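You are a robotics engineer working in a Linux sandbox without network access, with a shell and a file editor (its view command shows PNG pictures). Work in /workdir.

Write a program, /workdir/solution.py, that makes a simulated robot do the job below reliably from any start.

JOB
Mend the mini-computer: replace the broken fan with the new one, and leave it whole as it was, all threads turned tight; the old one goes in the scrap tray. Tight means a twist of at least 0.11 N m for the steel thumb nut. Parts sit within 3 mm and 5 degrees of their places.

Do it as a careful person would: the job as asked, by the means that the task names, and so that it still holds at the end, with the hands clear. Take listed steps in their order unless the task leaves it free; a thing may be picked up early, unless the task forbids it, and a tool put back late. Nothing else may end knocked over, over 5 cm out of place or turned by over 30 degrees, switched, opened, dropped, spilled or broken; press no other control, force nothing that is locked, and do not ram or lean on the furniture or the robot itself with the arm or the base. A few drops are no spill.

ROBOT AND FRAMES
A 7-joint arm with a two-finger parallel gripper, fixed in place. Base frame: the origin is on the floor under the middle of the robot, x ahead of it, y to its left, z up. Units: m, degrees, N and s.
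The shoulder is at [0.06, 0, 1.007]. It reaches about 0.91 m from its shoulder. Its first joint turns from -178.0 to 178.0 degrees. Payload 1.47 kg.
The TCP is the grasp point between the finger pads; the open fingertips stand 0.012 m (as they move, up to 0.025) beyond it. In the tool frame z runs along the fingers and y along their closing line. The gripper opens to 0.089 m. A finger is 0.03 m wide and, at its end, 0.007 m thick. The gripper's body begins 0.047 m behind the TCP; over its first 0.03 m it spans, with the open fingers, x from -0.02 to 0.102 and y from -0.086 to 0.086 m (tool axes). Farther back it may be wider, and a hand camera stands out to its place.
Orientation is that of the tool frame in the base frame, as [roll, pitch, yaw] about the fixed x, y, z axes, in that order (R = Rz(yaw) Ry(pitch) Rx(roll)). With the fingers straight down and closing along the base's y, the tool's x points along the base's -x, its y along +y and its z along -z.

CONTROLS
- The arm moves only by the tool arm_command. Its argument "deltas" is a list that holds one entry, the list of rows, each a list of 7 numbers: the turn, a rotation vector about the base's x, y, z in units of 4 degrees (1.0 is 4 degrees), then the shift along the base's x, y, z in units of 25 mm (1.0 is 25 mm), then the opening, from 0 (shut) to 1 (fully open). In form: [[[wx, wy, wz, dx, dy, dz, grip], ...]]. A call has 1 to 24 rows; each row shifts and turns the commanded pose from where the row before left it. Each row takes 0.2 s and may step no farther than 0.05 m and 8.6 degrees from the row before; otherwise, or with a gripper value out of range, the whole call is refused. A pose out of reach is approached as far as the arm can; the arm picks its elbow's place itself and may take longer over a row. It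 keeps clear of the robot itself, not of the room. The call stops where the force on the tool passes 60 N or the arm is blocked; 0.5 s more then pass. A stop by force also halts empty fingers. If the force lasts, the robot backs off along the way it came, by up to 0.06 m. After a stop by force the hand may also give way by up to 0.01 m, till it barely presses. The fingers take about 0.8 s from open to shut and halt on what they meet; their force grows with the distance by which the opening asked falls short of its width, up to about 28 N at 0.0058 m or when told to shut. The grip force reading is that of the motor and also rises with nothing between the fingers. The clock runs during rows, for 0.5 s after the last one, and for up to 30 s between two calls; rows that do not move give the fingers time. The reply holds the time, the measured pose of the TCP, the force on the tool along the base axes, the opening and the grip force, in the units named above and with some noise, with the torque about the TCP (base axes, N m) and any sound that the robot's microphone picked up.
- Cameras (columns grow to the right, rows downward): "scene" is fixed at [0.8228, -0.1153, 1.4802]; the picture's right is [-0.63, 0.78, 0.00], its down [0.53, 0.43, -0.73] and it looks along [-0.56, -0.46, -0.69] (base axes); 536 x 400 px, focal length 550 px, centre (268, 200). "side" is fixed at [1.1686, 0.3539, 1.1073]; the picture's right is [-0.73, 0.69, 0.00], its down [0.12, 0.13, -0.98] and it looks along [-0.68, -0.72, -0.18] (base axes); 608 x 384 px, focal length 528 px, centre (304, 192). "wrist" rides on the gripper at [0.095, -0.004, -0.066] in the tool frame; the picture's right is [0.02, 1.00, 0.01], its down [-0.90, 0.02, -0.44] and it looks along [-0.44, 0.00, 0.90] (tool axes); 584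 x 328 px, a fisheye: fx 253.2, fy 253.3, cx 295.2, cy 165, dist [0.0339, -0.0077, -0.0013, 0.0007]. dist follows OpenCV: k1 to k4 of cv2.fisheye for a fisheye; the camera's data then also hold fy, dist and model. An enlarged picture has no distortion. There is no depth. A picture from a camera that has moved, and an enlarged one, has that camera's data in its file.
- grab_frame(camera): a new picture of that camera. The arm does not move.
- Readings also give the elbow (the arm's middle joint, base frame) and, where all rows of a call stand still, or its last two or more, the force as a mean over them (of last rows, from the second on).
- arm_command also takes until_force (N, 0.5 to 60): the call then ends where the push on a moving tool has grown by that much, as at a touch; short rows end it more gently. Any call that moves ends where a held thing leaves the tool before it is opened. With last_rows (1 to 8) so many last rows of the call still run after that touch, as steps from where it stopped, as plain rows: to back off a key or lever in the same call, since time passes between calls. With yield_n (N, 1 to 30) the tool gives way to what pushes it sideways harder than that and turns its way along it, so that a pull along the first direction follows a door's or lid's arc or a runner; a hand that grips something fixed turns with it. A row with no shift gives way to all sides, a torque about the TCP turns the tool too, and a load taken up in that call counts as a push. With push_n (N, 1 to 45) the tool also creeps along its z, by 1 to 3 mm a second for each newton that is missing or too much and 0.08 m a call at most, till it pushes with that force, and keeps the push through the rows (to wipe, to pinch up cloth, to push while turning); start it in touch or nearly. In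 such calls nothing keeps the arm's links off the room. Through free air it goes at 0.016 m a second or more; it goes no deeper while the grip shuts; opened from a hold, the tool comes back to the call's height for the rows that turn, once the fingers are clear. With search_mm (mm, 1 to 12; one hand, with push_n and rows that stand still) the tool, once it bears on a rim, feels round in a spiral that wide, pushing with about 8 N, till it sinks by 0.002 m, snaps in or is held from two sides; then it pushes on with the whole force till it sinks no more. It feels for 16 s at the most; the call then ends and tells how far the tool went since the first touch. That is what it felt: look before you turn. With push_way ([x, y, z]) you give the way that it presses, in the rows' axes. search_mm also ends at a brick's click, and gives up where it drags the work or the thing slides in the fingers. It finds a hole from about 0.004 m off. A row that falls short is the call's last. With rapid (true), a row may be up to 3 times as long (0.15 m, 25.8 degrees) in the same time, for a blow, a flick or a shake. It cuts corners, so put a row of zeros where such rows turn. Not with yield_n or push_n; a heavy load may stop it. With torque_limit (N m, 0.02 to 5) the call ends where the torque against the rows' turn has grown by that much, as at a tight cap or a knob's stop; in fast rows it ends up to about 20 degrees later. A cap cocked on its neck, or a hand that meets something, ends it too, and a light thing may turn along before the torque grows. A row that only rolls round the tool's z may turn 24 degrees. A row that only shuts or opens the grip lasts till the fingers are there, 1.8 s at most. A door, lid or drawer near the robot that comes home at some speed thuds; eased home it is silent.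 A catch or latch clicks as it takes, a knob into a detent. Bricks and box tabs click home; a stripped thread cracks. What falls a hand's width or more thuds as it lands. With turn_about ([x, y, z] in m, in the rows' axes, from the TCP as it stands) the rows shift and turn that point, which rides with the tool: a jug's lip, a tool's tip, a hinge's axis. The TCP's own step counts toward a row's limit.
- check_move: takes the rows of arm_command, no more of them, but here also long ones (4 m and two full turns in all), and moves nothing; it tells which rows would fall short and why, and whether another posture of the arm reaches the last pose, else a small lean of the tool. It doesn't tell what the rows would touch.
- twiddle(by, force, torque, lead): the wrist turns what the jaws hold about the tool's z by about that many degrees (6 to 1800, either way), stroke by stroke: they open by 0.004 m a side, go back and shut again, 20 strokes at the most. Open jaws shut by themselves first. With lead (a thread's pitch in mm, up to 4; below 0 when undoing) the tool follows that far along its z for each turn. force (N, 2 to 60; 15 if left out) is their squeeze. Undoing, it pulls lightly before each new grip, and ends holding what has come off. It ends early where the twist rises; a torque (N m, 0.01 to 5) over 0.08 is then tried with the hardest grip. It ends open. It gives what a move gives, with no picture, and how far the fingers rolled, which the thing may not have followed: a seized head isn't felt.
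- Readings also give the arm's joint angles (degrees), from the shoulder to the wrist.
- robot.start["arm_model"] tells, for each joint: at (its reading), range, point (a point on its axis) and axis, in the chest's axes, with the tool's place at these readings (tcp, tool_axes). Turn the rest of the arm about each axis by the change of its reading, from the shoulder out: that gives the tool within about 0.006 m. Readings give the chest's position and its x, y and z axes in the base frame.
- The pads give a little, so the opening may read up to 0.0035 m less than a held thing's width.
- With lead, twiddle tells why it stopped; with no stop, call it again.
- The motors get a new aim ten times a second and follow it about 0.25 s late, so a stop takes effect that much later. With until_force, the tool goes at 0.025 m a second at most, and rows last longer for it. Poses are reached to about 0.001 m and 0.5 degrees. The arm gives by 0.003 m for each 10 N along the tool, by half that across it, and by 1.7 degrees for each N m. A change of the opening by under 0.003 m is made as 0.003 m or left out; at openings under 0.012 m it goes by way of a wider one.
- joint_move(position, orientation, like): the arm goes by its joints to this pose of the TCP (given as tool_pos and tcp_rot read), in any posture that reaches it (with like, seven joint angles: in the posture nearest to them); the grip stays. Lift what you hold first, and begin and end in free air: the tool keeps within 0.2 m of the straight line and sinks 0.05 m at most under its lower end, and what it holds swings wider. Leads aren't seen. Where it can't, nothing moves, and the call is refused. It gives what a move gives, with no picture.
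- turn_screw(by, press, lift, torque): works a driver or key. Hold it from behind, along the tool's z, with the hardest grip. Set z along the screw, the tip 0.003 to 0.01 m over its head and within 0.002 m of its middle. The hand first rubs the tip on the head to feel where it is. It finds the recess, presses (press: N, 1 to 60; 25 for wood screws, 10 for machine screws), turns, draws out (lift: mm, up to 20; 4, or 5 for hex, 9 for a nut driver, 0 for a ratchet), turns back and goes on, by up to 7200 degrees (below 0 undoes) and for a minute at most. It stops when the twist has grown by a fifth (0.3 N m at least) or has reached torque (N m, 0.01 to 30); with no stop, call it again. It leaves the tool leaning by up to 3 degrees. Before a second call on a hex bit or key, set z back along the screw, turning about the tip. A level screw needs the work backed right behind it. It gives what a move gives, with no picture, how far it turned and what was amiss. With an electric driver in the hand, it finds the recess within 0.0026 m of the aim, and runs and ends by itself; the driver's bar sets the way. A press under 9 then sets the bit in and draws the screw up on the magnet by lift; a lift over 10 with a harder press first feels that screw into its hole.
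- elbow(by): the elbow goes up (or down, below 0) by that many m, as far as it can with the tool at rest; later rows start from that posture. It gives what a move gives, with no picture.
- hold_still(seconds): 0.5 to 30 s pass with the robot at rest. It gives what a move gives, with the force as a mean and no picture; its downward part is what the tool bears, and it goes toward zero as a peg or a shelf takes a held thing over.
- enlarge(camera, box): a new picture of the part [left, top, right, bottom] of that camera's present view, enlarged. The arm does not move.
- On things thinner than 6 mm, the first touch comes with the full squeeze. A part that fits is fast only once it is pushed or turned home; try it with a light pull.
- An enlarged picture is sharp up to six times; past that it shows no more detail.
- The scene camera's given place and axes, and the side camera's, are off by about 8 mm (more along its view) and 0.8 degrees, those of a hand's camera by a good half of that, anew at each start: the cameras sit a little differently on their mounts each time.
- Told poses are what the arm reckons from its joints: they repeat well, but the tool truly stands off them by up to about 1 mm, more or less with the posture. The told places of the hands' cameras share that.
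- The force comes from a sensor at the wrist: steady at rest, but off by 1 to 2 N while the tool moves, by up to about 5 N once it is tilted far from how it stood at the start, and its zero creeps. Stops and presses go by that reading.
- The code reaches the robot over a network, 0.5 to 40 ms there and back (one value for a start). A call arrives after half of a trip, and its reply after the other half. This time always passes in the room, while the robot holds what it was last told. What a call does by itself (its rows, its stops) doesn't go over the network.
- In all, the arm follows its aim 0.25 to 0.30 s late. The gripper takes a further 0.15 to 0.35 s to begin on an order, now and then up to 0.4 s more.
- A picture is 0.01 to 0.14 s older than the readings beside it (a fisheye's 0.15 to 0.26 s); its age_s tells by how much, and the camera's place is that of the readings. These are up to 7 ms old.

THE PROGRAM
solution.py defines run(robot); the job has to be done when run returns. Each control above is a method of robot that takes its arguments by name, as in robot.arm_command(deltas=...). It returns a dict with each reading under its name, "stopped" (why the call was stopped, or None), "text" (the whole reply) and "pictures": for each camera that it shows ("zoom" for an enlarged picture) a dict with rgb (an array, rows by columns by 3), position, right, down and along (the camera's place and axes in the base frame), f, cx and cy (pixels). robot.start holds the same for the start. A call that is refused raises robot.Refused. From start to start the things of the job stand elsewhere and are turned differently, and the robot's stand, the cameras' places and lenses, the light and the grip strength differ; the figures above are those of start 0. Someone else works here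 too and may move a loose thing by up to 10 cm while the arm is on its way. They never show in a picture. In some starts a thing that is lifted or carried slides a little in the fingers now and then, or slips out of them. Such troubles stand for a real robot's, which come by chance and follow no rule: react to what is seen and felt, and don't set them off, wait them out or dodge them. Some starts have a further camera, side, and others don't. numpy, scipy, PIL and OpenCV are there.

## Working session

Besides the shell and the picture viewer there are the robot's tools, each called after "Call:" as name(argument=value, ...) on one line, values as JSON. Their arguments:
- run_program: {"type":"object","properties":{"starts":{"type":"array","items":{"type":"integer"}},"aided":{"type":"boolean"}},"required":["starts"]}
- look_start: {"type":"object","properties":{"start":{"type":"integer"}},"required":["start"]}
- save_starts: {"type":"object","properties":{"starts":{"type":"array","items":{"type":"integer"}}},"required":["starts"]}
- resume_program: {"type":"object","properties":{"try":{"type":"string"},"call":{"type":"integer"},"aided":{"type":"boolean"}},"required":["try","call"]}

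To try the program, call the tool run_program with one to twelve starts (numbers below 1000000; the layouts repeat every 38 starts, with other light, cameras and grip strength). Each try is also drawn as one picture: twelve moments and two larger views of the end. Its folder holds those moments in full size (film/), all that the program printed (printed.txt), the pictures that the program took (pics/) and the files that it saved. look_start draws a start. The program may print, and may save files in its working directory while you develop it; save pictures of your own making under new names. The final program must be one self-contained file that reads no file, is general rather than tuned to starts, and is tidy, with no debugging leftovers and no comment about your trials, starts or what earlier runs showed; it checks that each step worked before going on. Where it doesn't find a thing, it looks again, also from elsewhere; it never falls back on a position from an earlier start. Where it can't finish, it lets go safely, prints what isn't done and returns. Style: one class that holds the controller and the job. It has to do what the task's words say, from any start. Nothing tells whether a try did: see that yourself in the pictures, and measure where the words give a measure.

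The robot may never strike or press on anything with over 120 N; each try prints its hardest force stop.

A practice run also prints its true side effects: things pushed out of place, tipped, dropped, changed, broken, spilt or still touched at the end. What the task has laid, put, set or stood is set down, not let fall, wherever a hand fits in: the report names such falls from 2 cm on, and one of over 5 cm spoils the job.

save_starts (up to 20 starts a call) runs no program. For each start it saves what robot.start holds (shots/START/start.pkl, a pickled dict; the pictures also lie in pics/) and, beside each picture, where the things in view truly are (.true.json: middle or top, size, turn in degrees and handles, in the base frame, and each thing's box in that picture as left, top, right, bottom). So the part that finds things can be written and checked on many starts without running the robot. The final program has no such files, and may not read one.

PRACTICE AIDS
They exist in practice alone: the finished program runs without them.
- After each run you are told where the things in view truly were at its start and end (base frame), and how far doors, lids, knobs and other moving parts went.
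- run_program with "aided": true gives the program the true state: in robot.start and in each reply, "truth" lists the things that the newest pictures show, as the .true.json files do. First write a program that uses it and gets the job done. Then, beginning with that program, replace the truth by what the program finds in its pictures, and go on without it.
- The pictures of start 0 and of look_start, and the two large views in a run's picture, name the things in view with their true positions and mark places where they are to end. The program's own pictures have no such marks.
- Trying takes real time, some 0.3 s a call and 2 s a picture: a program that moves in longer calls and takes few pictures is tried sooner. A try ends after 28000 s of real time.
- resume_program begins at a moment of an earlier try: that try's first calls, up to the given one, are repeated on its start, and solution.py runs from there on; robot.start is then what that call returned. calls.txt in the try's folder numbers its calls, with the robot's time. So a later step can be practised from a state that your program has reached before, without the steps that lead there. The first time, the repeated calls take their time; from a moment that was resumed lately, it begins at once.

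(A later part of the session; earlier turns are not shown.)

```bash
cd /workdir && cat src/geom.py src/scene0.py src/edges.py
```

```text
"""Replaces the fan of a mini-computer: nuts, cover, clamp and fan come off and go back on."""
from functools import lru_cache
from itertools import product
from types import SimpleNamespace

import cv2
import numpy as np
from scipy import ndimage
from scipy.spatial.transform import Rotation

FULL_OPENING = 0.089
UP = np.array([0.0, 0.0, 1.0])


# ---------------------------------------------------------------- poses (4 x 4 matrices)

def pose(position=(0, 0, 0), yaw=0.0):
    T = np.eye(4)
    T[:3, :3] = Rotation.from_euler("z", yaw, degrees=True).as_matrix()
    T[:3, 3] = position
    return T


def twist(vector):
    """The pose for a shift (m) and a rotation vector (rad)."""
    T = np.eye(4)
    T[:3, :3] = cv2.Rodrigues(np.array(vector[3:6], float))[0]
    T[:3, 3] = vector[:3]
    return T


def turned(axis, degrees):
    return twist([0, 0, 0, *(np.radians(degrees) * np.asarray(axis, float))])


def hand_pose(position, yaw, lean=0.0):
    """Fingers down, the camera's side towards yaw; lean swings the fingertips that way too."""
    return pose(position, yaw) @ turned((0, -1, 0), lean) @ np.diag([1.0, -1.0, -1.0, 1.0])


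def shifted(T, shift):
    T = T.copy()
    T[:3, 3] += shift
    return T


def at_height(T, z):
    return shifted(T, UP * (z - T[2, 3]))


def apply(T, points):
    return np.asarray(points, float) @ T[:3, :3].T + T[:3, 3]


def inverse(T):
    return np.linalg.inv(T)


def yaw_of(T):
    return np.degrees(np.arctan2(T[1, 0], T[0, 0]))


def tilt_of(T):
    return np.degrees(np.arccos(np.clip(T[2, 2], -1, 1)))


def rotation_between(A, B):
    """The rotation vector (degrees, base axes) that turns pose A into pose B."""
    return Rotation.from_matrix(B[:3, :3] @ A[:3, :3].T).as_rotvec(degrees=True)


def wrap(angle, period=360.0):
    return (angle + period / 2) % period - period / 2


def beyond(values, limit):
    return values * (np.abs(values) > limit)


def heading(yaw):
    return np.array([np.cos(np.radians(yaw)), np.sin(np.radians(yaw)), 0.0])


def box_corners(half_x, half_y, heights):
    return np.array([[i * half_x, j * half_y, z] for z in heights
                     for i, j in ((1, 1), (-1, 1), (-1, -1), (1, -1))])


def tip_length(opening):
    """How far the fingertips stand beyond the TCP: they swing on 55 mm links."""
    across = 0.0355 - (FULL_OPENING - opening) / 2
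    return np.sqrt(0.055 ** 2 - across ** 2) - 0.030


# ---------------------------------------------------------------- cameras

def make_view(picture, correction=np.eye(4), blocks=()):
    """A picture with its camera's corrected pose, and the boxes that stand in its way."""
    told = pose(picture["position"])
    axes = np.array([picture["right"], picture["down"], picture["along"]], float).T
    told[:3, :3] = Rotation.from_matrix(axes).as_matrix()
    return SimpleNamespace(
        rgb=np.ascontiguousarray(picture["rgb"], np.uint8), smooth={},
        T=told @ correction, blocks=list(blocks),
        f=np.array([picture["f"], picture.get("fy", picture["f"])], float),
        centre=np.array([picture["cx"], picture["cy"]], float) - 0.5,
        dist=picture["dist"] if picture.get("model") == "fisheye" else None)


def project(view, points, T=None):
    T = view.T if T is None else T
    q = (np.asarray(points, float) - T[:3, 3]) @ T[:3, :3]
    if view.dist is None:
        return q[..., :2] / np.maximum(q[..., 2:], 1e-4) * view.f + view.centre
    radius = np.maximum(np.linalg.norm(q[..., :2], axis=-1, keepdims=True), 1e-9)
    angle = np.arctan2(radius, q[..., 2:])
    bent = angle * np.polyval([*view.dist[::-1], 1.0], angle ** 2)
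    return q[..., :2] / radius * bent * view.f + view.centre


def on_plane(view, pixel, z):
    """Where the ray through a pixel of an undistorted picture meets the height z."""
    ray = view.T[:3, :3] @ np.append((np.asarray(pixel) - view.centre) / view.f, 1.0)
    return view.T[:3, 3] + ray * (z - view.T[2, 3]) / ray[2]


# ---------------------------------------------------------------- colours

def chroma(rgb):
    """Two colour coordinates that light and shade leave alone: green over red, blue over green."""
    log = np.log(rgb.astype(np.float32) + 8.0)
    return np.stack([log[..., 1] - log[..., 0], log[..., 2] - log[..., 1]], axis=-1)


def largest(mask):
    count, labels, stats, _ = cv2.connectedComponentsWithStats(mask.astype(np.uint8))
    return labels == 1 + np.argmax(stats[1:, 4]) if count > 1 else mask > 0


def mat_colour(rgb):
    """The colour of the green work mat: that of the largest green patch."""
    rgb = cv2.GaussianBlur(rgb, (0, 0), 1.5)
    c = chroma(rgb)
    green = (c[..., 0] > 0.14) & (c[..., 1] < 0.12) & (c[..., 0] - c[..., 1] > 0.2)
    patch = largest(ndimage.binary_opening(green, iterations=3))
    return np.median(rgb[patch], axis=0) if patch.sum() > 500 else None


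def mat_mask(rgb, colour):
    own = chroma(colour)
    return np.linalg.norm(chroma(rgb) - own, axis=-1) < 0.45 * np.linalg.norm(own)


def dark_spot(view):
    """The pixel in the middle of the biggest dark thing on the mat."""
    colour = mat_colour(view.rgb)
    if colour is None:
        return None
    rgb = cv2.GaussianBlur(view.rgb, (0, 0), 1.0)
    mat = mat_mask(rgb, colour)
    outline = cv2.findNonZero(largest(ndimage.binary_opening(mat, iterations=2)).astype(np.uint8))
    inside = cv2.fillConvexPoly(np.zeros(mat.shape, np.uint8), cv2.convexHull(outline), 1) > 0
    dark = inside & ~mat & (rgb.max(axis=2) < 0.95 * colour.max())
    dark = ndimage.binary_fill_holes(ndimage.binary_opening(dark, iterations=2))
    depth = ndimage.distance_transform_edt(dark)
    return np.unravel_index(np.argmax(depth), depth.shape)[::-1] if depth.max() > 10 else None


# ---------------------------------------------------------------- edge models
# A shape has a row for each sample of its edges: point, outward normal, cue, side, rounding.
# The cue tells how the inside differs from the outside. With side NEAR or FAR the sample
# counts only where the wall under it is turned towards the camera, or away from it.

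ANY, BRIGHT, DARK, BLUE, WARM = range(5)
CUES = np.array([[0, 0, 0], [-1, -1, -1], [1, 1, 1], [0, 3, -3], [-3, 3, 0]], np.float32) / 3
NEAR, FAR = 1, -1


def edge(points, normals, z, cue, side=0, rounding=0.0):
    rest = np.tile([0.0, cue, side, rounding], (len(points), 1))
    return np.column_stack([points, np.full(len(points), z), normals, rest])


def circle(centre, radius, count, *how):
    angles = (np.arange(count) + 0.5) * 2 * np.pi / count
    normals = np.column_stack([np.cos(angles), np.sin(angles)])
    return edge(np.asarray(centre) + radius * normals, normals, *how)


def rectangle(centre, half, corner, step, *how):
    """The four sides of a rectangle, short of its corners."""
    sides = []
    for normal in np.array([[1.0, 0], [0, 1], [-1, 0], [0, -1]]):
        along = np.abs(normal[::-1])
        length = 2 * (along @ half - corner)
        count = max(1, round(length / step))
        spread = ((np.arange(count) + 0.5) / count - 0.5) * length
        points = centre + normal * half + spread[:, None] * along
        sides.append(edge(points, np.tile(normal, (count, 1)), *how))
    return np.vstack(sides)


def hexagon(centre, apothem, *how):
    normals = np.repeat([heading(yaw)[:2] for yaw in range(0, 360, 60)], 5, axis=0)
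    along = normals[:, ::-1] * [1, -1] * np.tile(np.linspace(-0.35, 0.35, 5), 6)[:, None]
    return edge(centre + apothem * (normals + along), normals, *how)


def block(centre, half):
    """A box, as the map from the cube of side two."""
    return pose(centre) @ np.diag([*half, 1.0])


def hand_blocks(opening):
    """The fingers, their links and the gripper's body, in the tool frame."""
    tip = tip_length(opening)
    blocks = [block((0, 0, -0.09), (0.02, opening / 2 + 0.042, 0.043))]
    for side in (1, -1):
        for thickness, back in ((0.008, 0.0), (0.014, 0.015), (0.026, 0.032)):
            centre = (0, side * (opening + thickness) / 2, (tip - back - 0.05) / 2)
            blocks.append(block(centre, (0.016, thickness / 2, (tip - back + 0.05) / 2)))
    return blocks


def walls(half, height):
    """The four walls of an open box."""
    return [block((*(side * half), height / 2), (*(np.abs(side[::-1]) * half + 1), height / 2))
            for side in np.array([[1, 0], [0, 1], [-1, 0], [0, -1]])]


def hand_hull(opening, load=()):
    """Points all over the hand and the boxes of its load, in the tool frame."""
    boxes = [*hand_blocks(opening), block((0.065, 0, -0.07), (0.042, 0.028, 0.023)), *load]
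    cube = np.mgrid[-1:1:9j, -1:1:9j, -1:1:2j].reshape(3, -1).T
    return np.vstack([apply(box, cube) for box in boxes])


def hidden(eye, points, blocks):
    """Which of the points lie behind one of the boxes."""
    result = np.zeros(len(points), bool)
    for box in blocks:
        to_cube = inverse(box)
        start = apply(to_cube, eye)
        way = apply(to_cube, points) - start + 1e-12
        a, b = (-1 - start) / way, (1 - start) / way
        enter, leave = np.minimum(a, b).max(axis=1), np.maximum(a, b).min(axis=1)
        result |= (enter < leave) & (enter > 0) & (enter < 0.995)
    return result


def colours_at(view, pixels, blur):
    blur = round(max(blur, 0.8), 1)
    if blur not in view.smooth:
        view.smooth[blur] = cv2.GaussianBlur(view.rgb.astype(np.float32), (0, 0), blur)
    return cv2.remap(view.smooth[blur], pixels.astype(np.float32), None, cv2.INTER_LINEAR,
                     borderMode=cv2.BORDER_REPLICATE)


def in_picture(view, pixels):
    return np.all((pixels > 3) & (pixels < np.array(view.rgb.shape[1::-1]) - 4), axis=-1)


def shows(view, grid):
    """Which points of a grid the view has in sight."""
    behind = hidden(view.T[:3, 3], grid.reshape(-1, 3), view.blocks).reshape(grid.shape[:2])
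    return in_picture(view, project(view, grid)) & ~behind


def in_sight(view, thing, T, camera):
    """The edge samples of a thing at pose T that the view can show."""
    points, eye = apply(T, thing.shape[:, :3]), camera[:3, 3]
    facing = np.sum(thing.shape[:, 3:6] @ T[:3, :3].T * (eye - points), axis=1)
    keep = (thing.shape[:, 7] * facing >= 0) & in_picture(view, project(view, points, camera))
    return thing.shape[keep & ~hidden(eye, points, view.blocks + [T @ b for b in thing.raised])]


def find_edges(view, shape, T, camera, reach):
    """Looks along each sample's normal, as far as reach (m), for the edge in the picture."""
    points = apply(T, shape[:, :3])
    pixels = project(view, points, camera)
    outward, along = (project(view, apply(T, shape[:, :3] + 1e-4 * way), camera) - pixels
                      for way in (shape[:, 3:6], np.cross(UP, shape[:, 3:6])))
    across = along[:, ::-1] * [1, -1] / (np.linalg.norm(along, axis=1, keepdims=True) + 1e-12)
    across *= np.sign(np.sum(across * outward, axis=1, keepdims=True))
    per_metre = view.f[0] / ((points - camera[:3, 3]) @ camera[:3, 2])
    limit = max(2.0, reach * np.median(per_metre))
    steps = np.arange(-np.ceil(limit) - 2, np.ceil(limit) + 3)
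    rounded = shape[:, 8] * per_metre
    line = pixels[:, None] + (rounded[:, None] + steps)[..., None] * across[:, None]
    profile = colours_at(view, line, 0.00015 * np.median(per_metre))
    slope = np.linalg.norm(profile[:, 2:] - profile[:, :-2], axis=2)
    change = np.log((profile[:, 4:] + 8) / (profile[:, :-4] + 8))
    cue = shape[:, 6].astype(int)
    contrast = np.where((cue == ANY)[:, None], np.abs(change).max(axis=2),
                        np.einsum("nkc,nc->nk", change, CUES[cue]))
    before, peak, after = slope[:, :-2], slope[:, 1:-1], slope[:, 2:]
    merit = np.sqrt(np.clip(contrast - 0.04, 0, 0.4)) * np.exp(-(steps[2:-2] / limit) ** 2)
    merit *= (peak > before) & (peak >= after)
    best = np.arange(len(shape)), merit.argmax(axis=1)
    bend = np.minimum(before[best] - 2 * peak[best] + after[best], -1e-6)
    offset = steps[2:-2][best[1]] + np.clip(0.5 * (before[best] - after[best]) / bend, -0.5, 0.5)
    found = merit[best] > 0
    return SimpleNamespace(points=shape[found, :3], across=across[found], limit=limit,
                           pixels=(pixels + offset[:, None] * across)[found],
                           close=np.maximum(0.9, 0.0003 * per_metre[found]))


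def fit(views, thing, T, doubt, reaches=(0.003, 0.0015, 0.0008, 0.0006), scale=0.0, mount=None):
    """Lays a thing's edges on those in the pictures, starting from pose T.

    doubt tells how far T may be off along and about the thing's axes (m, degrees); scale and
    mount tell the same of its size and of the camera's pose. Zero keeps a value as it is.
    The quality is the share of the edges in sight that were found where they belong.
    """
    units = np.array([1, 1, 1, *np.radians([1, 1, 1])])
    spread = np.array([*(doubt * units), scale, *(np.zeros(6) if mount is None else mount * units)])
    free = np.flatnonzero(spread)
    values = np.zeros(len(free))

    def unpack(values):
        x = np.zeros(13)
        x[free] = values * spread[free]
        return T @ twist(x[:6]), 1 + x[6], twist(x[7:])

    def placed(values):
        where, size, change = unpack(values)
        return where @ np.diag([size, size, 1, 1]), change

    def misses(values, marks):
        where, change = placed(values)
        return np.concatenate([
            np.sum((project(view, apply(where, m.points), view.T @ change) - m.pixels) * m.across, 1)
            for view, m in marks])

    quality = count = 0
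    for reach in reaches:
        where, change = placed(values)
        sights = [(view, in_sight(view, thing, where, view.T @ change)) for view in views]
        marks = [(view, find_edges(view, shape, where, view.T @ change, reach))
                 for view, shape in sights if len(shape)]
        count, sizes = sum(len(shape) for _, shape in sights), [len(m.points) for _, m in marks]
        if sum(sizes) < 12:
            quality = 0
            break
        limit = np.repeat([m.limit for _, m in marks], sizes)
        trust = np.repeat([60 / max(size, 50) for size in sizes], sizes)
        for share in (0.6, 0.3, 0.2):
            miss = misses(values, marks)
            slopes = np.column_stack([(misses(values + 1e-3 * step, marks) - miss) / 1e-3
                                      for step in np.eye(len(free))])
            weighted = slopes.T * trust / (1 + (miss / (share * limit)) ** 2)
            values = values - np.linalg.solve(weighted @ slopes + np.eye(len(free)),
                                              weighted @ miss + values)
        close = np.concatenate([m.close for _, m in marks])
        quality = np.sum(np.abs(misses(values, marks)) < close) / count
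    where, size, change = unpack(values)
    return SimpleNamespace(T=where, scale=size, mount=change, quality=quality,
                           seen=count / len(views) / len(thing.shape))


def plan_grid(centre, count, cell):
    """Level points around a centre; the first index runs along x, the second along y."""
    x, y = np.mgrid[-count:count + 1, -count:count + 1] * cell
    return np.stack([x, y, 0 * x], axis=-1) + centre


def search(view, thing, T, radius, turns, scales=(1.0,), keep=1):
    """The level poses within radius of T at which the picture best shows the thing's top face."""
    face = thing.shape[np.abs(thing.shape[:, 2] - thing.face) < 0.001]
    face = face[face[:, 7] != NEAR]
    face = face[np.linspace(0, len(face) - 1, min(len(face), 150)).astype(int)]
    centre = T[:3, 3] + UP * thing.face
    pixel = np.linalg.norm(centre - view.T[:3, 3]) / view.f[0]
    cell = max(thing.cell, 0.7 * pixel)
    inner = int(radius / cell) + 1
    rim = int(np.linalg.norm(face[:, :2], axis=1).max() * max(scales) / cell) + 2
    grid = plan_grid(centre, inner + rim, cell)
    pixels = project(view, grid)
    plan = np.log(colours_at(view, pixels, 0.5 * cell / pixel) + 8)
    gx, gy = (g * in_picture(view, pixels)[..., None] for g in np.gradient(plan, axis=(0, 1)))

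    @lru_cache(maxsize=None)
    def response(cue, sector):
        c, s = heading(sector * 22.5)[:2].astype(np.float32)
        across, along = gx * c + gy * s, gy * c - gx * s
        if cue == ANY:
            value = np.abs(across).max(axis=2) - np.abs(along).max(axis=2)
        else:
            value = across @ CUES[cue] - np.abs(along @ CUES[cue])
        value = np.clip((value - 0.01) / 0.05, 0, 1)
        return 0.3 * value + 0.7 * cv2.dilate(value, np.ones((3, 3), np.uint8))

    size = 2 * inner + 1
    choices = [(yaw_of(T) + turn, scale) for turn in turns for scale in scales]
    best, which = np.zeros((size, size), np.float32), np.zeros((size, size), int)
    for index, (yaw, scale) in enumerate(choices):
        corners = np.rint(apply(pose(yaw=yaw), face[:, :3])[:, :2] * scale / cell).astype(int) + rim
        sectors = np.rint((np.degrees(np.arctan2(face[:, 4], face[:, 3])) + yaw) / 22.5) % 16
        total = np.zeros_like(best)
        for (i, j), cue, sector in zip(corners, face[:, 6].astype(int), sectors):
            total += response(cue, sector)[i:i + size, j:j + size]
        which[total > best] = index
        best = np.maximum(best, total)
    results = []
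    for _ in range(keep):
        i, j = np.unravel_index(best.argmax(), best.shape)
        yaw, scale = choices[which[i, j]]
        results.append(SimpleNamespace(T=pose(grid[i + rim, j + rim] - UP * thing.face, yaw),
                                       scale=scale, score=best[i, j] / len(face)))
        best[max(0, i - rim):i + rim, max(0, j - rim):j + rim] = 0
    return results
```

```bash
cd /workdir && cat src/things.py
```

```text
# ---------------------------------------------------------------- the things of the job
# Sizes are given in mm for a computer of standard size; s and h scale them in plan and in
# height. A thing's frame lies in the middle of its underside, with x along its length.

CASE, COVER, FAN, CLAMP, TRAY = np.array([[90, 75], [90, 75], [30, 30], [56, 8], [62, 62]])
RIM, PLATE, FAN_SEAT, FAN_HEIGHT, STUD_TIP, NUT_HEIGHT = 55, 3, 22, 15, 63.3, 19
STUDS = np.array([[74, 59], [-74, -59]])


def sized(s, h):
    return np.diag([s / 1000, s / 1000, h / 1000, 1.0])


def make_thing(name, s, h, edges, face, half, top, period, raised=(), cell=1.0, grip=(0, 0)):
    """grip: how wide the thing is between the fingers, and how high their tips then stand."""
    mm = np.array([s, s, h]) / 1000
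    shape = np.vstack(edges)
    shape[:, :3] *= mm
    shape[:, 8] /= 1000
    raised = [sized(s, h) @ box for box in raised]
    body = sized(s, h) @ block((0, 0, face / 2), (*half, face / 2))
    return SimpleNamespace(
        name=name, shape=shape, face=face * mm[2], half=np.array(half) * mm[0], top=top * mm[2],
        period=period, raised=raised, blocks=raised + [body], hollow=None, cell=cell / 1000,
        width=grip[0] * mm[0], tips=grip[1] * mm[2], clarity=0.9, T=None)


def make_cover(s, h, slots=True):
    edges = [rectangle((0, 0), COVER, 2, 5, PLATE, ANY, FAR),
             rectangle((0, 0), COVER, 2, 10, PLATE, BRIGHT, NEAR)]
    if slots:
        edges += [rectangle((6.4 * i, 29.75 * j), (1.45, 12.75), 1, 8, PLATE, DARK)
                  for i in range(-8, 9) for j in (1, -1)]
    return make_thing("cover", s, h, edges, PLATE, COVER, 24, 180, [block((0, 0, 13), (29, 6, 12))],
                      cell=1.2 if slots else 2.5, grip=(10, 6.5))


def make_case(s, h):
    inner = rectangle((0, 0), CASE - 1.8, 4, 6, RIM - 1.2, ANY, FAR, 1.2)
    inner[:, 3:5] *= -1
    edges = [rectangle((0, 0), CASE - 1.2, 4, 4, RIM - 1.2, WARM, FAR, 1.2), inner]
    edges += [hexagon(stud, 5, RIM - 0.3, BRIGHT) for stud in STUDS]
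    studs = [block((x, y, RIM), (2, 2, STUD_TIP - RIM)) for x, y in STUDS]
    case = make_thing("case", s, h, edges, RIM - 1.0, CASE, STUD_TIP, 180, studs, cell=1.2)
    case.hollow = case.raised + [sized(s, h) @ box for box in walls(CASE, RIM)]
    return case


def make_fan(name, s, h, label):
    edges = [rectangle((0, 0), FAN, 4, 3, FAN_HEIGHT, ANY, FAR),
             rectangle((0, 0), FAN, 4, 3, FAN_HEIGHT, BRIGHT, NEAR),
             circle((0, 0), 28.3, 48, FAN_HEIGHT, DARK),
             circle((0, 0), 9, 48, FAN_HEIGHT - 0.4, label)]
    edges += [circle(corner[:2], 2.15, 8, FAN_HEIGHT, DARK) for corner in box_corners(25, 25, [0])]
    return make_thing(name, s, h, edges, FAN_HEIGHT, FAN, FAN_HEIGHT, 90, grip=(60, 3.5))


def make_clamp(s, h):
    edges = [rectangle((0, 0), CLAMP, 1, 2, PLATE, BLUE, FAR),
             rectangle((0, 0), CLAMP, 1, 2, 0, BLUE, NEAR)]
    for x in (48, -48):
        hole = np.vstack([circle((x, 0), 3.1, 20, PLATE, ANY, FAR),
                          circle((x, 0), 3.1, 20, PLATE, BRIGHT, NEAR)])
        hole[:, 3:5] *= -1
        edges.append(hole)
    clamp = make_thing("clamp", s, h, edges, PLATE, CLAMP, 15.5, 180,
                       [block((0, 0, 9), (14, 6, 6.5))], grip=(12, 5))
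    clamp.posts = [sized(s, h) @ block((x, 0, 0), (5, 5, 7)) for x in (48, -48)]
    return clamp


def make_nut(s, h):
    edges = [circle((0, 0), 7.6, 66, NUT_HEIGHT, BRIGHT)]
    return make_thing("nut", s, h, edges, NUT_HEIGHT, (8.5, 8.5), NUT_HEIGHT, 0,
                      cell=0.6, grip=(16.7, 6.5))


def make_stud(s, h):
    """The tip of a stud, in the frame of a nut that is screwed home on it."""
    tip = STUD_TIP - RIM - PLATE
    return make_thing("stud", s, h, [circle((0, 0), 1.3, 32, tip, ANY)], tip, (2, 2), tip, 0,
                      cell=0.25)


def make_tray(s):
    edges = [rectangle((0, 0), TRAY, 12, 3, 23, WARM, FAR, 1.0)]
    tray = make_thing("scrap tray", s, 1, edges, 23, TRAY, 28, 90, cell=2.0)
    tray.hollow = [sized(s, 1) @ box for box in walls(TRAY, 24)]
    return tray


def around(thing, T, margin):
    return apply(T, box_corners(*(thing.half + margin), [0, thing.face]))


def measure(view, thing):
    """Renews a resting thing's pose from a view; tells whether it was found near the old one."""
    step = np.degrees(1.5 * thing.cell / np.hypot(*thing.half))
    turns = np.arange(-6, 7) * step if thing.period else [0]
    guess = search(view, thing, thing.T, 0.015, turns)[0]
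    result = fit([view], thing, guess.T, RESTING * [1, 1, 1, 1, 1, thing.period > 0])
    if result.quality >= SURE and result.seen > 0.2:
        thing.T = result.T
        return True
    return False


def fit_cover(views, T, scale, mount=None):
    """Fits the cover at the height of T, its size too: first by its outline, then by its slots."""
    change = np.eye(4)
    for slots, reaches in ((False, (0.012, 0.008, 0.004, 0.002)), (True, (0.0015, 0.001, 0.0006))):
        result = fit(views, make_cover(scale, 1, slots), T, RESTING * [2, 2, 0, 0, 0, 1],
                     reaches[0 if mount is not None else -2:], 0.05, mount)
        T, scale, change = result.T, scale * result.scale, change @ result.mount
        for view in views:
            view.T = view.T @ result.mount
    return SimpleNamespace(T=T, scale=scale, mount=change, quality=result.quality)
```

```bash
cd /workdir && sed -n 1,420p src/job.py
```

```text
# ---------------------------------------------------------------- the controller and the job

RESTING = np.array([0.005, 0.005, 0.0005, 0, 0, 5])         # how far a pose may be off, for fit()
UNKNOWN = np.array([0.005, 0.005, 0.005, 5, 5, 5])
GRIPPED = np.array([0.004, 0.0005, 0.002, 0.3, 3, 0.5])
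MOUNT = np.array([0.005, 0.005, 0.005, 0.5, 0.5, 0.5])
TRIES = 3
SURE = 0.6                  # the share of a thing's edges that has to be found
MAP_CELL, MAP_COUNT = 0.004, 130
LEAD = 0.00075 / 360        # a nut's travel for each degree
TIGHT = 0.11                # N m
TRIAL_SHIFTS = np.array([[0, 0], [0, 0], [1, 0], [-1, 0], [0, 1], [0, -1]]) * 0.0008


class FanJob:
    """A step that is disturbed raises InterruptedError, and is then begun anew."""

    def __init__(self, robot):
        self.robot, self.now = robot, robot.start
        self.aim, self.opening = self.tool, FULL_OPENING
        joints = np.array(self.now["arm_model"]["point"]) + self.now["chest position"]
        self.shoulder, self.wrist = joints[1], apply(inverse(self.tool), joints[5])
        self.arm_length = np.linalg.norm(np.diff(joints[[1, 3, 5]], axis=0), axis=1).sum()
        self.wide = make_view(self.now["pictures"]["wrist"])
        self.mount, self.correction = inverse(self.tool) @ self.wide.T, np.eye(4)
        self.held = self.in_hand = self.table = self.plan = None
        self.things, self.unknown = [], 0.0

    # ------------------------------------------------------------ moving

    @property
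    def tool(self):
        T = pose(self.now["tool_pos"])
        T[:3, :3] = Rotation.from_euler("xyz", self.now["tcp_rot"], degrees=True).as_matrix()
        return T

    @property
    def force(self):
        return np.array(self.now.get("mean force", self.now["contact_force"]))

    def bearing(self, point):
        return np.degrees(np.arctan2(point[1] - self.shoulder[1], point[0] - self.shoulder[0]))

    def distance(self, points):
        return np.linalg.norm((points - self.shoulder)[..., :2], axis=-1)

    def roll(self, T):
        """How far the hand is turned from facing away from the robot."""
        return wrap(yaw_of(T) - self.bearing(T[:3, 3]))

    def stretch(self, T):
        """How far a pose of the tool lies beyond the arm's easy reach."""
        x, y, z = apply(inverse(T), self.shoulder)
        span = np.hypot(np.hypot(x, y) - np.hypot(*self.wrist[:2]), z - self.wrist[2])
        return max(0.0, span - self.arm_length + 0.025)

    def within_reach(self, T):
        return shifted(T, -1.2 * self.stretch(T) * heading(self.bearing(T[:3, 3])))

    def follow(self, poses, **options):
        """One row for each pose. Tells whether a limit among the options ended the move."""
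        for first in range(0, len(poses), 24):
            part = poses[first:first + 24]
            rows = [[*(rotation_between(a, b) / 4), *((b - a)[:3, 3] / 0.025),
                     self.opening / FULL_OPENING] for a, b in zip([self.aim] + part, part)]
            self.now = self.robot.arm_command(deltas=[np.round(rows, 7).tolist()], **options)
            self.aim, stop = part[-1], self.now["stopped"]
            if stop and "until_force" in options and "asked" in stop:
                self.aim = at_height(self.aim, self.tool[2, 3])
                return True
            if "search_mm" in options:
                self.aim = self.tool
            elif stop or "out of reach" in self.now["text"]:
                self.aim = self.tool
                if stop and "torque_limit" in options and ("torque" in stop or "twist" in stop):
                    return True
                raise InterruptedError(stop or "a pose is out of reach")
        return False

    def move(self, T, step=0.035, hold=0, **options):
        """Along a straight line; the hand turns by the way that keeps its camera off the robot."""
        ends = self.aim, T
        yaws = [self.bearing(end[:3, 3]) + self.roll(end) for end in ends]
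        leans = [pose(yaw=-yaw) @ shifted(end, -end[:3, 3]) for yaw, end in zip(yaws, ends)]
        tilt, swing, shift = rotation_between(*leans), yaws[1] - yaws[0], (T - self.aim)[:3, 3]
        count = int(max(np.linalg.norm(shift) / step, (np.linalg.norm(tilt) + abs(swing)) / 8)) + 1
        poses = [pose(self.aim[:3, 3] + k * shift, yaws[0] + k * swing) @ turned(tilt, k) @ leans[0]
                 for k in np.arange(1, count + 1) / count]
        return self.follow(poses + poses[-1:] * hold, **options)

    def rise(self, by, **options):
        return self.move(shifted(self.aim, UP * by), **options)

    def settle(self, T, **options):
        """Goes to T as closely as the arm's steps of a millimetre and half a degree allow."""
        self.move(T, hold=2, **options)
        for _ in range(3):
            miss, turn = (self.tool - T)[:3, 3], rotation_between(T, self.tool)
            miss = T[:3, :3] @ beyond(miss @ T[:3, :3], 0.0007)
            turn = T[:3, :3] @ beyond(turn @ T[:3, :3], 0.45)
            if not (miss.any() or turn.any()):
                break
            self.aim = pose(T[:3, 3] + 0.7 * miss) @ turned(turn, 0.7) @ shifted(T, -T[:3, 3])
            self.move(T, hold=2)

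    def lower(self, z, force=3.0, step=0.001):
        """Sinks to the height z or until the tool bears on something; tells whether it does."""
        while True:
            before = self.tool[2, 3]
            if not self.move(at_height(self.aim, z), step=step, until_force=force):
                return False
            if before - self.tool[2, 3] < 0.0005:
                return True

    def set_opening(self, opening):
        opening = min(opening, FULL_OPENING)
        if opening != self.opening:
            self.opening = opening
            self.follow([self.aim] * 3)

    # ------------------------------------------------------------ keeping clear

    def cells(self, points):
        index = np.rint((points[..., :2] - self.plan[0, 0, :2]) / MAP_CELL).astype(np.int32)
        return np.clip(index, 0, 2 * MAP_COUNT)

    def heights(self, margin, without=None, hollow=False):
        """A map of how high the known things stand over the table, as solids or as open boxes."""
        heights = np.zeros(self.plan.shape[:2], np.float32)
        boxes = [apply(thing.T @ box, box_corners(1, 1, [-1, 1])) for thing in self.things
                 if thing.T is not None and thing is not self.held and thing is not without
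                 for box in (thing.hollow if hollow and thing.hollow else thing.blocks)]
        for corners in sorted(boxes, key=lambda corners: corners[:, 2].max()):
            outline = cv2.convexHull(np.ascontiguousarray(self.cells(corners)[:, ::-1]))
            cv2.fillConvexPoly(heights, outline, float(corners[:, 2].max() - self.table))
        size = 2 * round(margin / MAP_CELL) + 1
        return cv2.dilate(heights, cv2.getStructuringElement(cv2.MORPH_ELLIPSE, (size, size)))

    def sunk(self, T, hull, heights):
        """How much higher the tool has to be than at T for the hull to clear the map."""
        points = apply(T, hull)
        i, j = self.cells(points).T
        return np.max(self.table + heights[i, j] - points[:, 2])

    def travel(self, T):
        """Goes to T, or as near over it as is clear, above everything on the way."""
        load = [self.in_hand @ self.held.blocks[-1]] if self.held else []
        hull = hand_hull(self.now["grip_width"], load)
        heights = np.maximum(self.heights(0.016), self.unknown)
        yaws = [self.bearing(end[:3, 3]) + self.roll(end) for end in (self.aim, T)]
        level = -np.inf
        for k in np.linspace(0, 1, 40):
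            frame = pose((1 - k) * self.aim[:3, 3] + k * T[:3, 3], (1 - k) * yaws[0] + k * yaws[1])
            for yaw, end in zip(yaws, (self.aim, T)):
                between = frame @ inverse(pose(end[:3, 3], yaw)) @ end
                level = max(level, between[2, 3] + self.sunk(between, hull, heights) + 0.012)
        step = 0.02 if self.held else 0.035
        if self.aim[2, 3] < level - 0.002:
            self.move(at_height(self.aim, level), step)
        if T[2, 3] < level:
            self.move(at_height(T, level), step)
        self.move(shifted(T, UP * max(0.0, self.sunk(T, hull, heights) + 0.012)), step, hold=2)

    # ------------------------------------------------------------ looking

    def look(self, points=None):
        """A picture from the hand at rest, enlarged to the points if there are any."""
        for _ in range(5):
            before = self.tool
            self.now = self.robot.hold_still(seconds=0.5)
            if np.allclose(self.tool[:3, 3], before[:3, 3], atol=0.00021) and \
                    np.linalg.norm(rotation_between(before, self.tool)) < 0.18:
                break
        if points is None:
            picture = self.robot.grab_frame(camera="wrist")["pictures"]["wrist"]
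        else:
            pixels = project(self.wide, points, self.tool @ self.mount)
            height, middle = self.wide.rgb.shape[0], self.wide.centre[0]
            first, last = np.array([middle - 210, 0]), np.array([middle + 210, height])
            low = np.clip(pixels.min(axis=0), first, last - 80)
            high = np.clip(pixels.max(axis=0), low + 80, last)
            box = [int(value) for value in (*low, *high)]
            picture = self.robot.enlarge(camera="wrist", box=box)["pictures"]["zoom"]
        view = make_view(picture, self.correction)
        view.tool = view.T @ inverse(self.mount)
        view.blocks = [view.tool @ box for box in hand_blocks(self.now["grip_width"])]
        return view

    def bird_pose(self, point, height):
        """The tool's pose for a look straight down on a point."""
        camera = hand_pose(point + UP * height, self.bearing(point) - 90)
        return self.within_reach(camera @ inverse(self.mount))

    def look_at(self, thing):
        """A picture of a thing from where the open hand is about to take it."""
        self.set_opening(FULL_OPENING)
        above = apply(thing.T, (0, 0, thing.face)) + UP * (0.05 + thing.half[0] / 2)
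        yaw = yaw_of(self.grasp(thing) if thing.width else thing.T)
        if abs(self.roll(pose(above, yaw))) > 135:
            yaw = self.bearing(above)
        self.travel(self.within_reach(hand_pose(above, yaw)))
        return self.look(around(thing, thing.T, 0.015))

    def inspect(self, thing):
        """Measures a thing near where it was last seen; tells whether it is there."""
        return measure(self.look_at(thing), thing)

    def sweep(self, spot=None):
        """Yields places and pictures of them from high above, till all of the mat was seen."""
        unseen = ndimage.binary_fill_holes(self.mat) & (self.distance(self.plan) < 0.85)
        self.set_opening(FULL_OPENING)
        for _ in range(9):
            if spot is None:
                density = cv2.GaussianBlur(unseen.astype(np.float32), (0, 0), 0.06 / MAP_CELL)
                if density.max() < 0.02:
                    return
                spot = self.plan[np.unravel_index(density.argmax(), density.shape)]
            self.travel(self.bird_pose(spot - 0.04 * heading(self.bearing(spot)), 0.33))
            view = self.look(spot + box_corners(0.17, 0.17, [0]))
            yield spot, view
            near = np.abs(self.plan - spot).max(axis=-1) < 0.21
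            unseen &= ~(near & ndimage.binary_erosion(shows(view, self.plan), iterations=6))
            spot = None

    def find(self, thing):
        """Looks for a thing where it was last seen, and then all over the mat."""
        last = thing.T
        turns = np.arange(0, thing.period or 1, np.degrees(0.003 / np.hypot(*thing.half)))
        twins = [other.T[:3, 3] for other in self.things
                 if other.name == thing.name and other is not thing]
        for spot, view in self.sweep(None if last is None else at_height(last, self.table)[:3, 3]):
            guesses = [guess for level in thing.levels for guess in search(
                view, thing, pose(spot + UP * level), 0.22, turns, keep=3)
                if all(np.linalg.norm((guess.T[:3, 3] - twin)[:2]) > 0.015 for twin in twins)]
            for guess in sorted(guesses, key=lambda guess: -guess.score)[:3]:
                if guess.score > 0.55:
                    thing.T = fit([view], thing, guess.T, RESTING).T
                    if last is not None and thing.period:
                        turn = yaw_of(last) - yaw_of(thing.T)
                        thing.T = thing.T @ pose(yaw=turn - wrap(turn, thing.period))
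                    if self.inspect(thing):
                        return
                    thing.T = last
        raise InterruptedError(f"the {thing.name} is not to be seen")

    def locate(self, thing):
        if thing.T is None or not self.inspect(thing):
            self.find(thing)

    def check_hold(self, view):
        """Measures how the held thing sits in the fingers: it may have slid or swung in them."""
        thing, best = self.held, None
        doubt = GRIPPED * ([1] * 6 if thing.period else [1, 1, 1, 0, 0, 0])
        for swing, x in product((0, -10, 10), (0, -0.005, 0.005)):
            for z in (0, 0.003, 0.006, 0.009):
                slid = view.tool @ pose((x, 0, z)) @ turned((0, 1, 0), swing) @ self.in_hand
                result = fit([view], thing, slid, doubt)
                if best is None or result.quality > best.quality + 0.02:
                    best = result
            if best.quality > 0.95 * thing.clarity:
                break
        if best.quality < SURE:
            raise InterruptedError(f"the {thing.name} is not to be seen in the fingers")
        self.in_hand = inverse(view.tool) @ best.T
        view.blocks += [best.T @ box for box in thing.blocks]

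    # ------------------------------------------------------------ taking and setting down

    def grip_pose(self, thing, lean):
        """The tool's pose in the frame of a thing that it grips."""
        tips = thing.tips + 0.012 * np.sin(np.radians(lean))
        return hand_pose((0, 0, tips), 0, lean) @ pose((0, 0, -tip_length(thing.width)))

    def grasp(self, thing, goal=None):
        """The best of the tool's poses for taking a thing: clear, in reach and upright."""
        hull, heights = hand_hull(thing.width + 0.014), self.heights(0.004, thing, hollow=True)
        options = []
        for turn, lean in product(range(0, 360, thing.period or 30), range(0, 30, 3)):
            grip = self.grip_pose(thing, lean)
            T = thing.T @ pose(yaw=turn) @ grip
            reach = self.stretch(T) + (0 if goal is None else self.stretch(goal @ grip))
            cost = lean + 1500 * reach + 2 * max(0, abs(self.roll(T)) - 125)
            cost += 15 * (turn > 0) if thing.period == 180 else 0.02 * abs(self.roll(T))
            cost += 20000 * max(0, self.sunk(T, hull, heights))
            cost += 500 * max(0, self.sunk(T, hull, self.unknown))
            options.append((cost, T))
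        return min(options, key=lambda option: option[0])[1]

    def close_on(self, thing):
        self.set_opening(0.0)
        if abs(self.now["grip_width"] - thing.width) > 0.0025:
            self.set_opening(max(self.now["grip_width"], thing.width) + 0.01)
            raise InterruptedError(f"the fingers missed the {thing.name}")

    def reach_round(self, thing, T):
        """Brings the fingers down on both sides of a thing."""
        self.set_opening(thing.width + 0.014)
        self.travel(T)
        self.settle(shifted(T, UP * (thing.top - thing.tips + 0.004)), step=0.015)
        if self.lower(T[2, 3], force=5, step=0.002):
            raise InterruptedError(f"something is in the way to the {thing.name}")
        self.settle(T)

    def take_up(self, thing):
        """Notes that the thing now rides with the tool, its x along the fingers' faces."""
        turn = yaw_of(self.tool) - yaw_of(thing.T)
        seen = inverse(self.tool) @ thing.T @ pose(yaw=turn)
        self.held, self.in_hand = thing, shifted(seen, (0, -seen[1, 3], 0))

    def gauge(self, thing):
        """Measures a thing between the open fingers, and how large it appears from there."""
        view = self.look(around(thing, thing.T, 0.008))
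        doubt = RESTING * [1, 1, 0, 0, 0, thing.period > 0]
        result = fit([view], thing, thing.T, doubt, scale=0.02)
        if result.quality < SURE or np.linalg.norm((result.T - thing.T)[:3, 3]) > 0.003:
            raise InterruptedError(f"the {thing.name} is no longer where it was")
        thing.T, thing.clarity = result.T, result.quality
        thing.shape[:, :2] *= result.scale

    def pick(self, thing, goal):
        self.reach_round(thing, self.grasp(thing, goal))
        self.gauge(thing)
        self.close_on(thing)
        self.take_up(thing)
        self.rise(0.016, step=0.002)

    def carry(self, goal):
        """Brings the held thing over the goal and returns a picture of both."""
        self.travel(goal @ inverse(self.in_hand))
        points = around(self.held, self.tool @ self.in_hand, 0.012)
        return self.look(np.vstack([points, around(self.held, goal, 0.012)]))

    def lower_onto(self, goal, above):
        """Lowers the held thing till it rests; tells how high over the goal that is."""
        T = goal @ inverse(self.in_hand)
        self.settle(shifted(T, UP * above), step=0.012)
        if not self.lower(T[2, 3] - 0.008):
            raise InterruptedError(f"the {self.held.name} has come to rest on nothing")
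        return self.tool[2, 3] - T[2, 3]

    def feel_in(self):
        """Rubs the held thing round on its pins till it sinks; tells how far it has sunk."""
        before = self.tool[2, 3]
        self.follow([self.aim] * 4, push_n=6, search_mm=3)
        return before - self.tool[2, 3]

    def release(self):
        thing, self.held = self.held, None
        thing.T = self.tool @ self.in_hand
        self.set_opening(thing.width + 0.009)
        self.rise(thing.top - thing.tips + 0.008, step=0.006)
        self.travel(self.aim)

    def parking_place(self, thing, keep_off=None):
        """A pose on the bare mat with room for the thing and the hand, near to where it is."""
        heights = self.heights(0.008, thing)
        free = self.mat & (heights == 0)
        if keep_off is not None:
            free &= np.any(np.abs(apply(inverse(keep_off), self.plan)[..., :2]) > 1.05, axis=-1)
        room = ndimage.distance_transform_edt(free) * MAP_CELL
        spots = self.plan[::2, ::2][free[::2, ::2]]
        outline = apply(thing.blocks[-1], np.mgrid[-1:1:7j, -1:1:7j, 0:1].reshape(3, -1).T)
        far = self.distance(spots)
        base = np.linalg.norm((spots - thing.T[:3, 3])[:, :2], axis=1)
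        base += 3 * np.maximum(0, far - 0.67) + 3 * np.maximum(0, 0.36 - far) + 9 * (far > 0.74)
        wanted = 0.025 if thing is self.cover else 0.045
        yaws, costs = yaw_of(self.case.T) + np.arange(-120, 61, 15), []
        for yaw in yaws:
            i, j = self.cells(spots[:, None] + apply(pose(yaw=yaw), outline)).T
            cramped = np.maximum(0, 1 - room[i, j] / wanted)
            costs.append(base + 0.6 * cramped.max(axis=0) ** 2 + 2 * cramped.mean(axis=0)
                         + 5 * np.any(heights[i, j] > 0, axis=0)
                         + 0.0005 * abs(yaw - yaw_of(self.case.T)))
        costs = np.array(costs)
        hull, grip = hand_hull(thing.width + 0.014), self.grip_pose(thing, 0)
        for index in np.argsort(costs, axis=None)[:3000]:
            turn, spot = np.unravel_index(index, costs.shape)
            T = pose(spots[spot], yaws[turn])
            if self.sunk(T @ grip, hull, np.maximum(heights, self.unknown)) < 0 and \
                    abs(self.roll(T)) < 120 and self.stretch(T @ self.grip_pose(thing, 15)) == 0:
                return T
        raise InterruptedError(f"there is no room for the {thing.name}")

    def put_aside(self, thing):
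        if self.held is not thing:
            self.locate(thing)
            if thing.T[2, 3] < self.table + 0.004:
                return
        for_cover = None
        if not thing.period:
            for_cover = self.parking_place(self.cover) @ self.cover.blocks[-1]
        goal = self.parking_place(thing, for_cover)
        if self.held is not thing:
            self.pick(thing, goal)
        self.check_hold(self.carry(goal))
        if self.lower_onto(goal, 0.006) > 0.003:
            self.mat &= np.linalg.norm(self.plan - goal[:3, 3], axis=-1) > 0.03
            raise InterruptedError(f"something lies where the {thing.name} was to go")
        self.release()

    # ------------------------------------------------------------ getting to know the place

    def find_computer(self):
        """Finds the cover from two places high above it; returns its pose and its scale."""
        level = self.robot.start["tool_pos"][2] - 0.25
        scene = make_view(self.robot.grab_frame(camera="scene")["pictures"]["scene"])
        pixel = dark_spot(scene)
        guess = on_plane(scene, scene.centre if pixel is None else pixel, level)
        aside = heading(self.bearing(guess) + 90)
        for spot in (guess + k * aside for k in (0, 0.2, -0.2, 0.4, -0.4)):
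            T, bearing = self.bird_pose(spot, 0.38), self.bearing(spot)
            angles = Rotation.from_matrix(T[:3, :3]).as_euler("xyz", degrees=True)
            self.now = self.robot.joint_move(position=T[:3, 3].tolist(), orientation=angles.tolist(),
                                             like=[float(bearing), 10, 0, 90, 0, 50, 0])
            self.aim = T
            first = self.look(spot + box_corners(0.2, 0.2, [0]))
            match = search(first, make_cover(1, 1, False), pose(spot), 0.18,
                           bearing + np.arange(-90, 90, 3), np.geomspace(0.74, 1.36, 17))[0]
```

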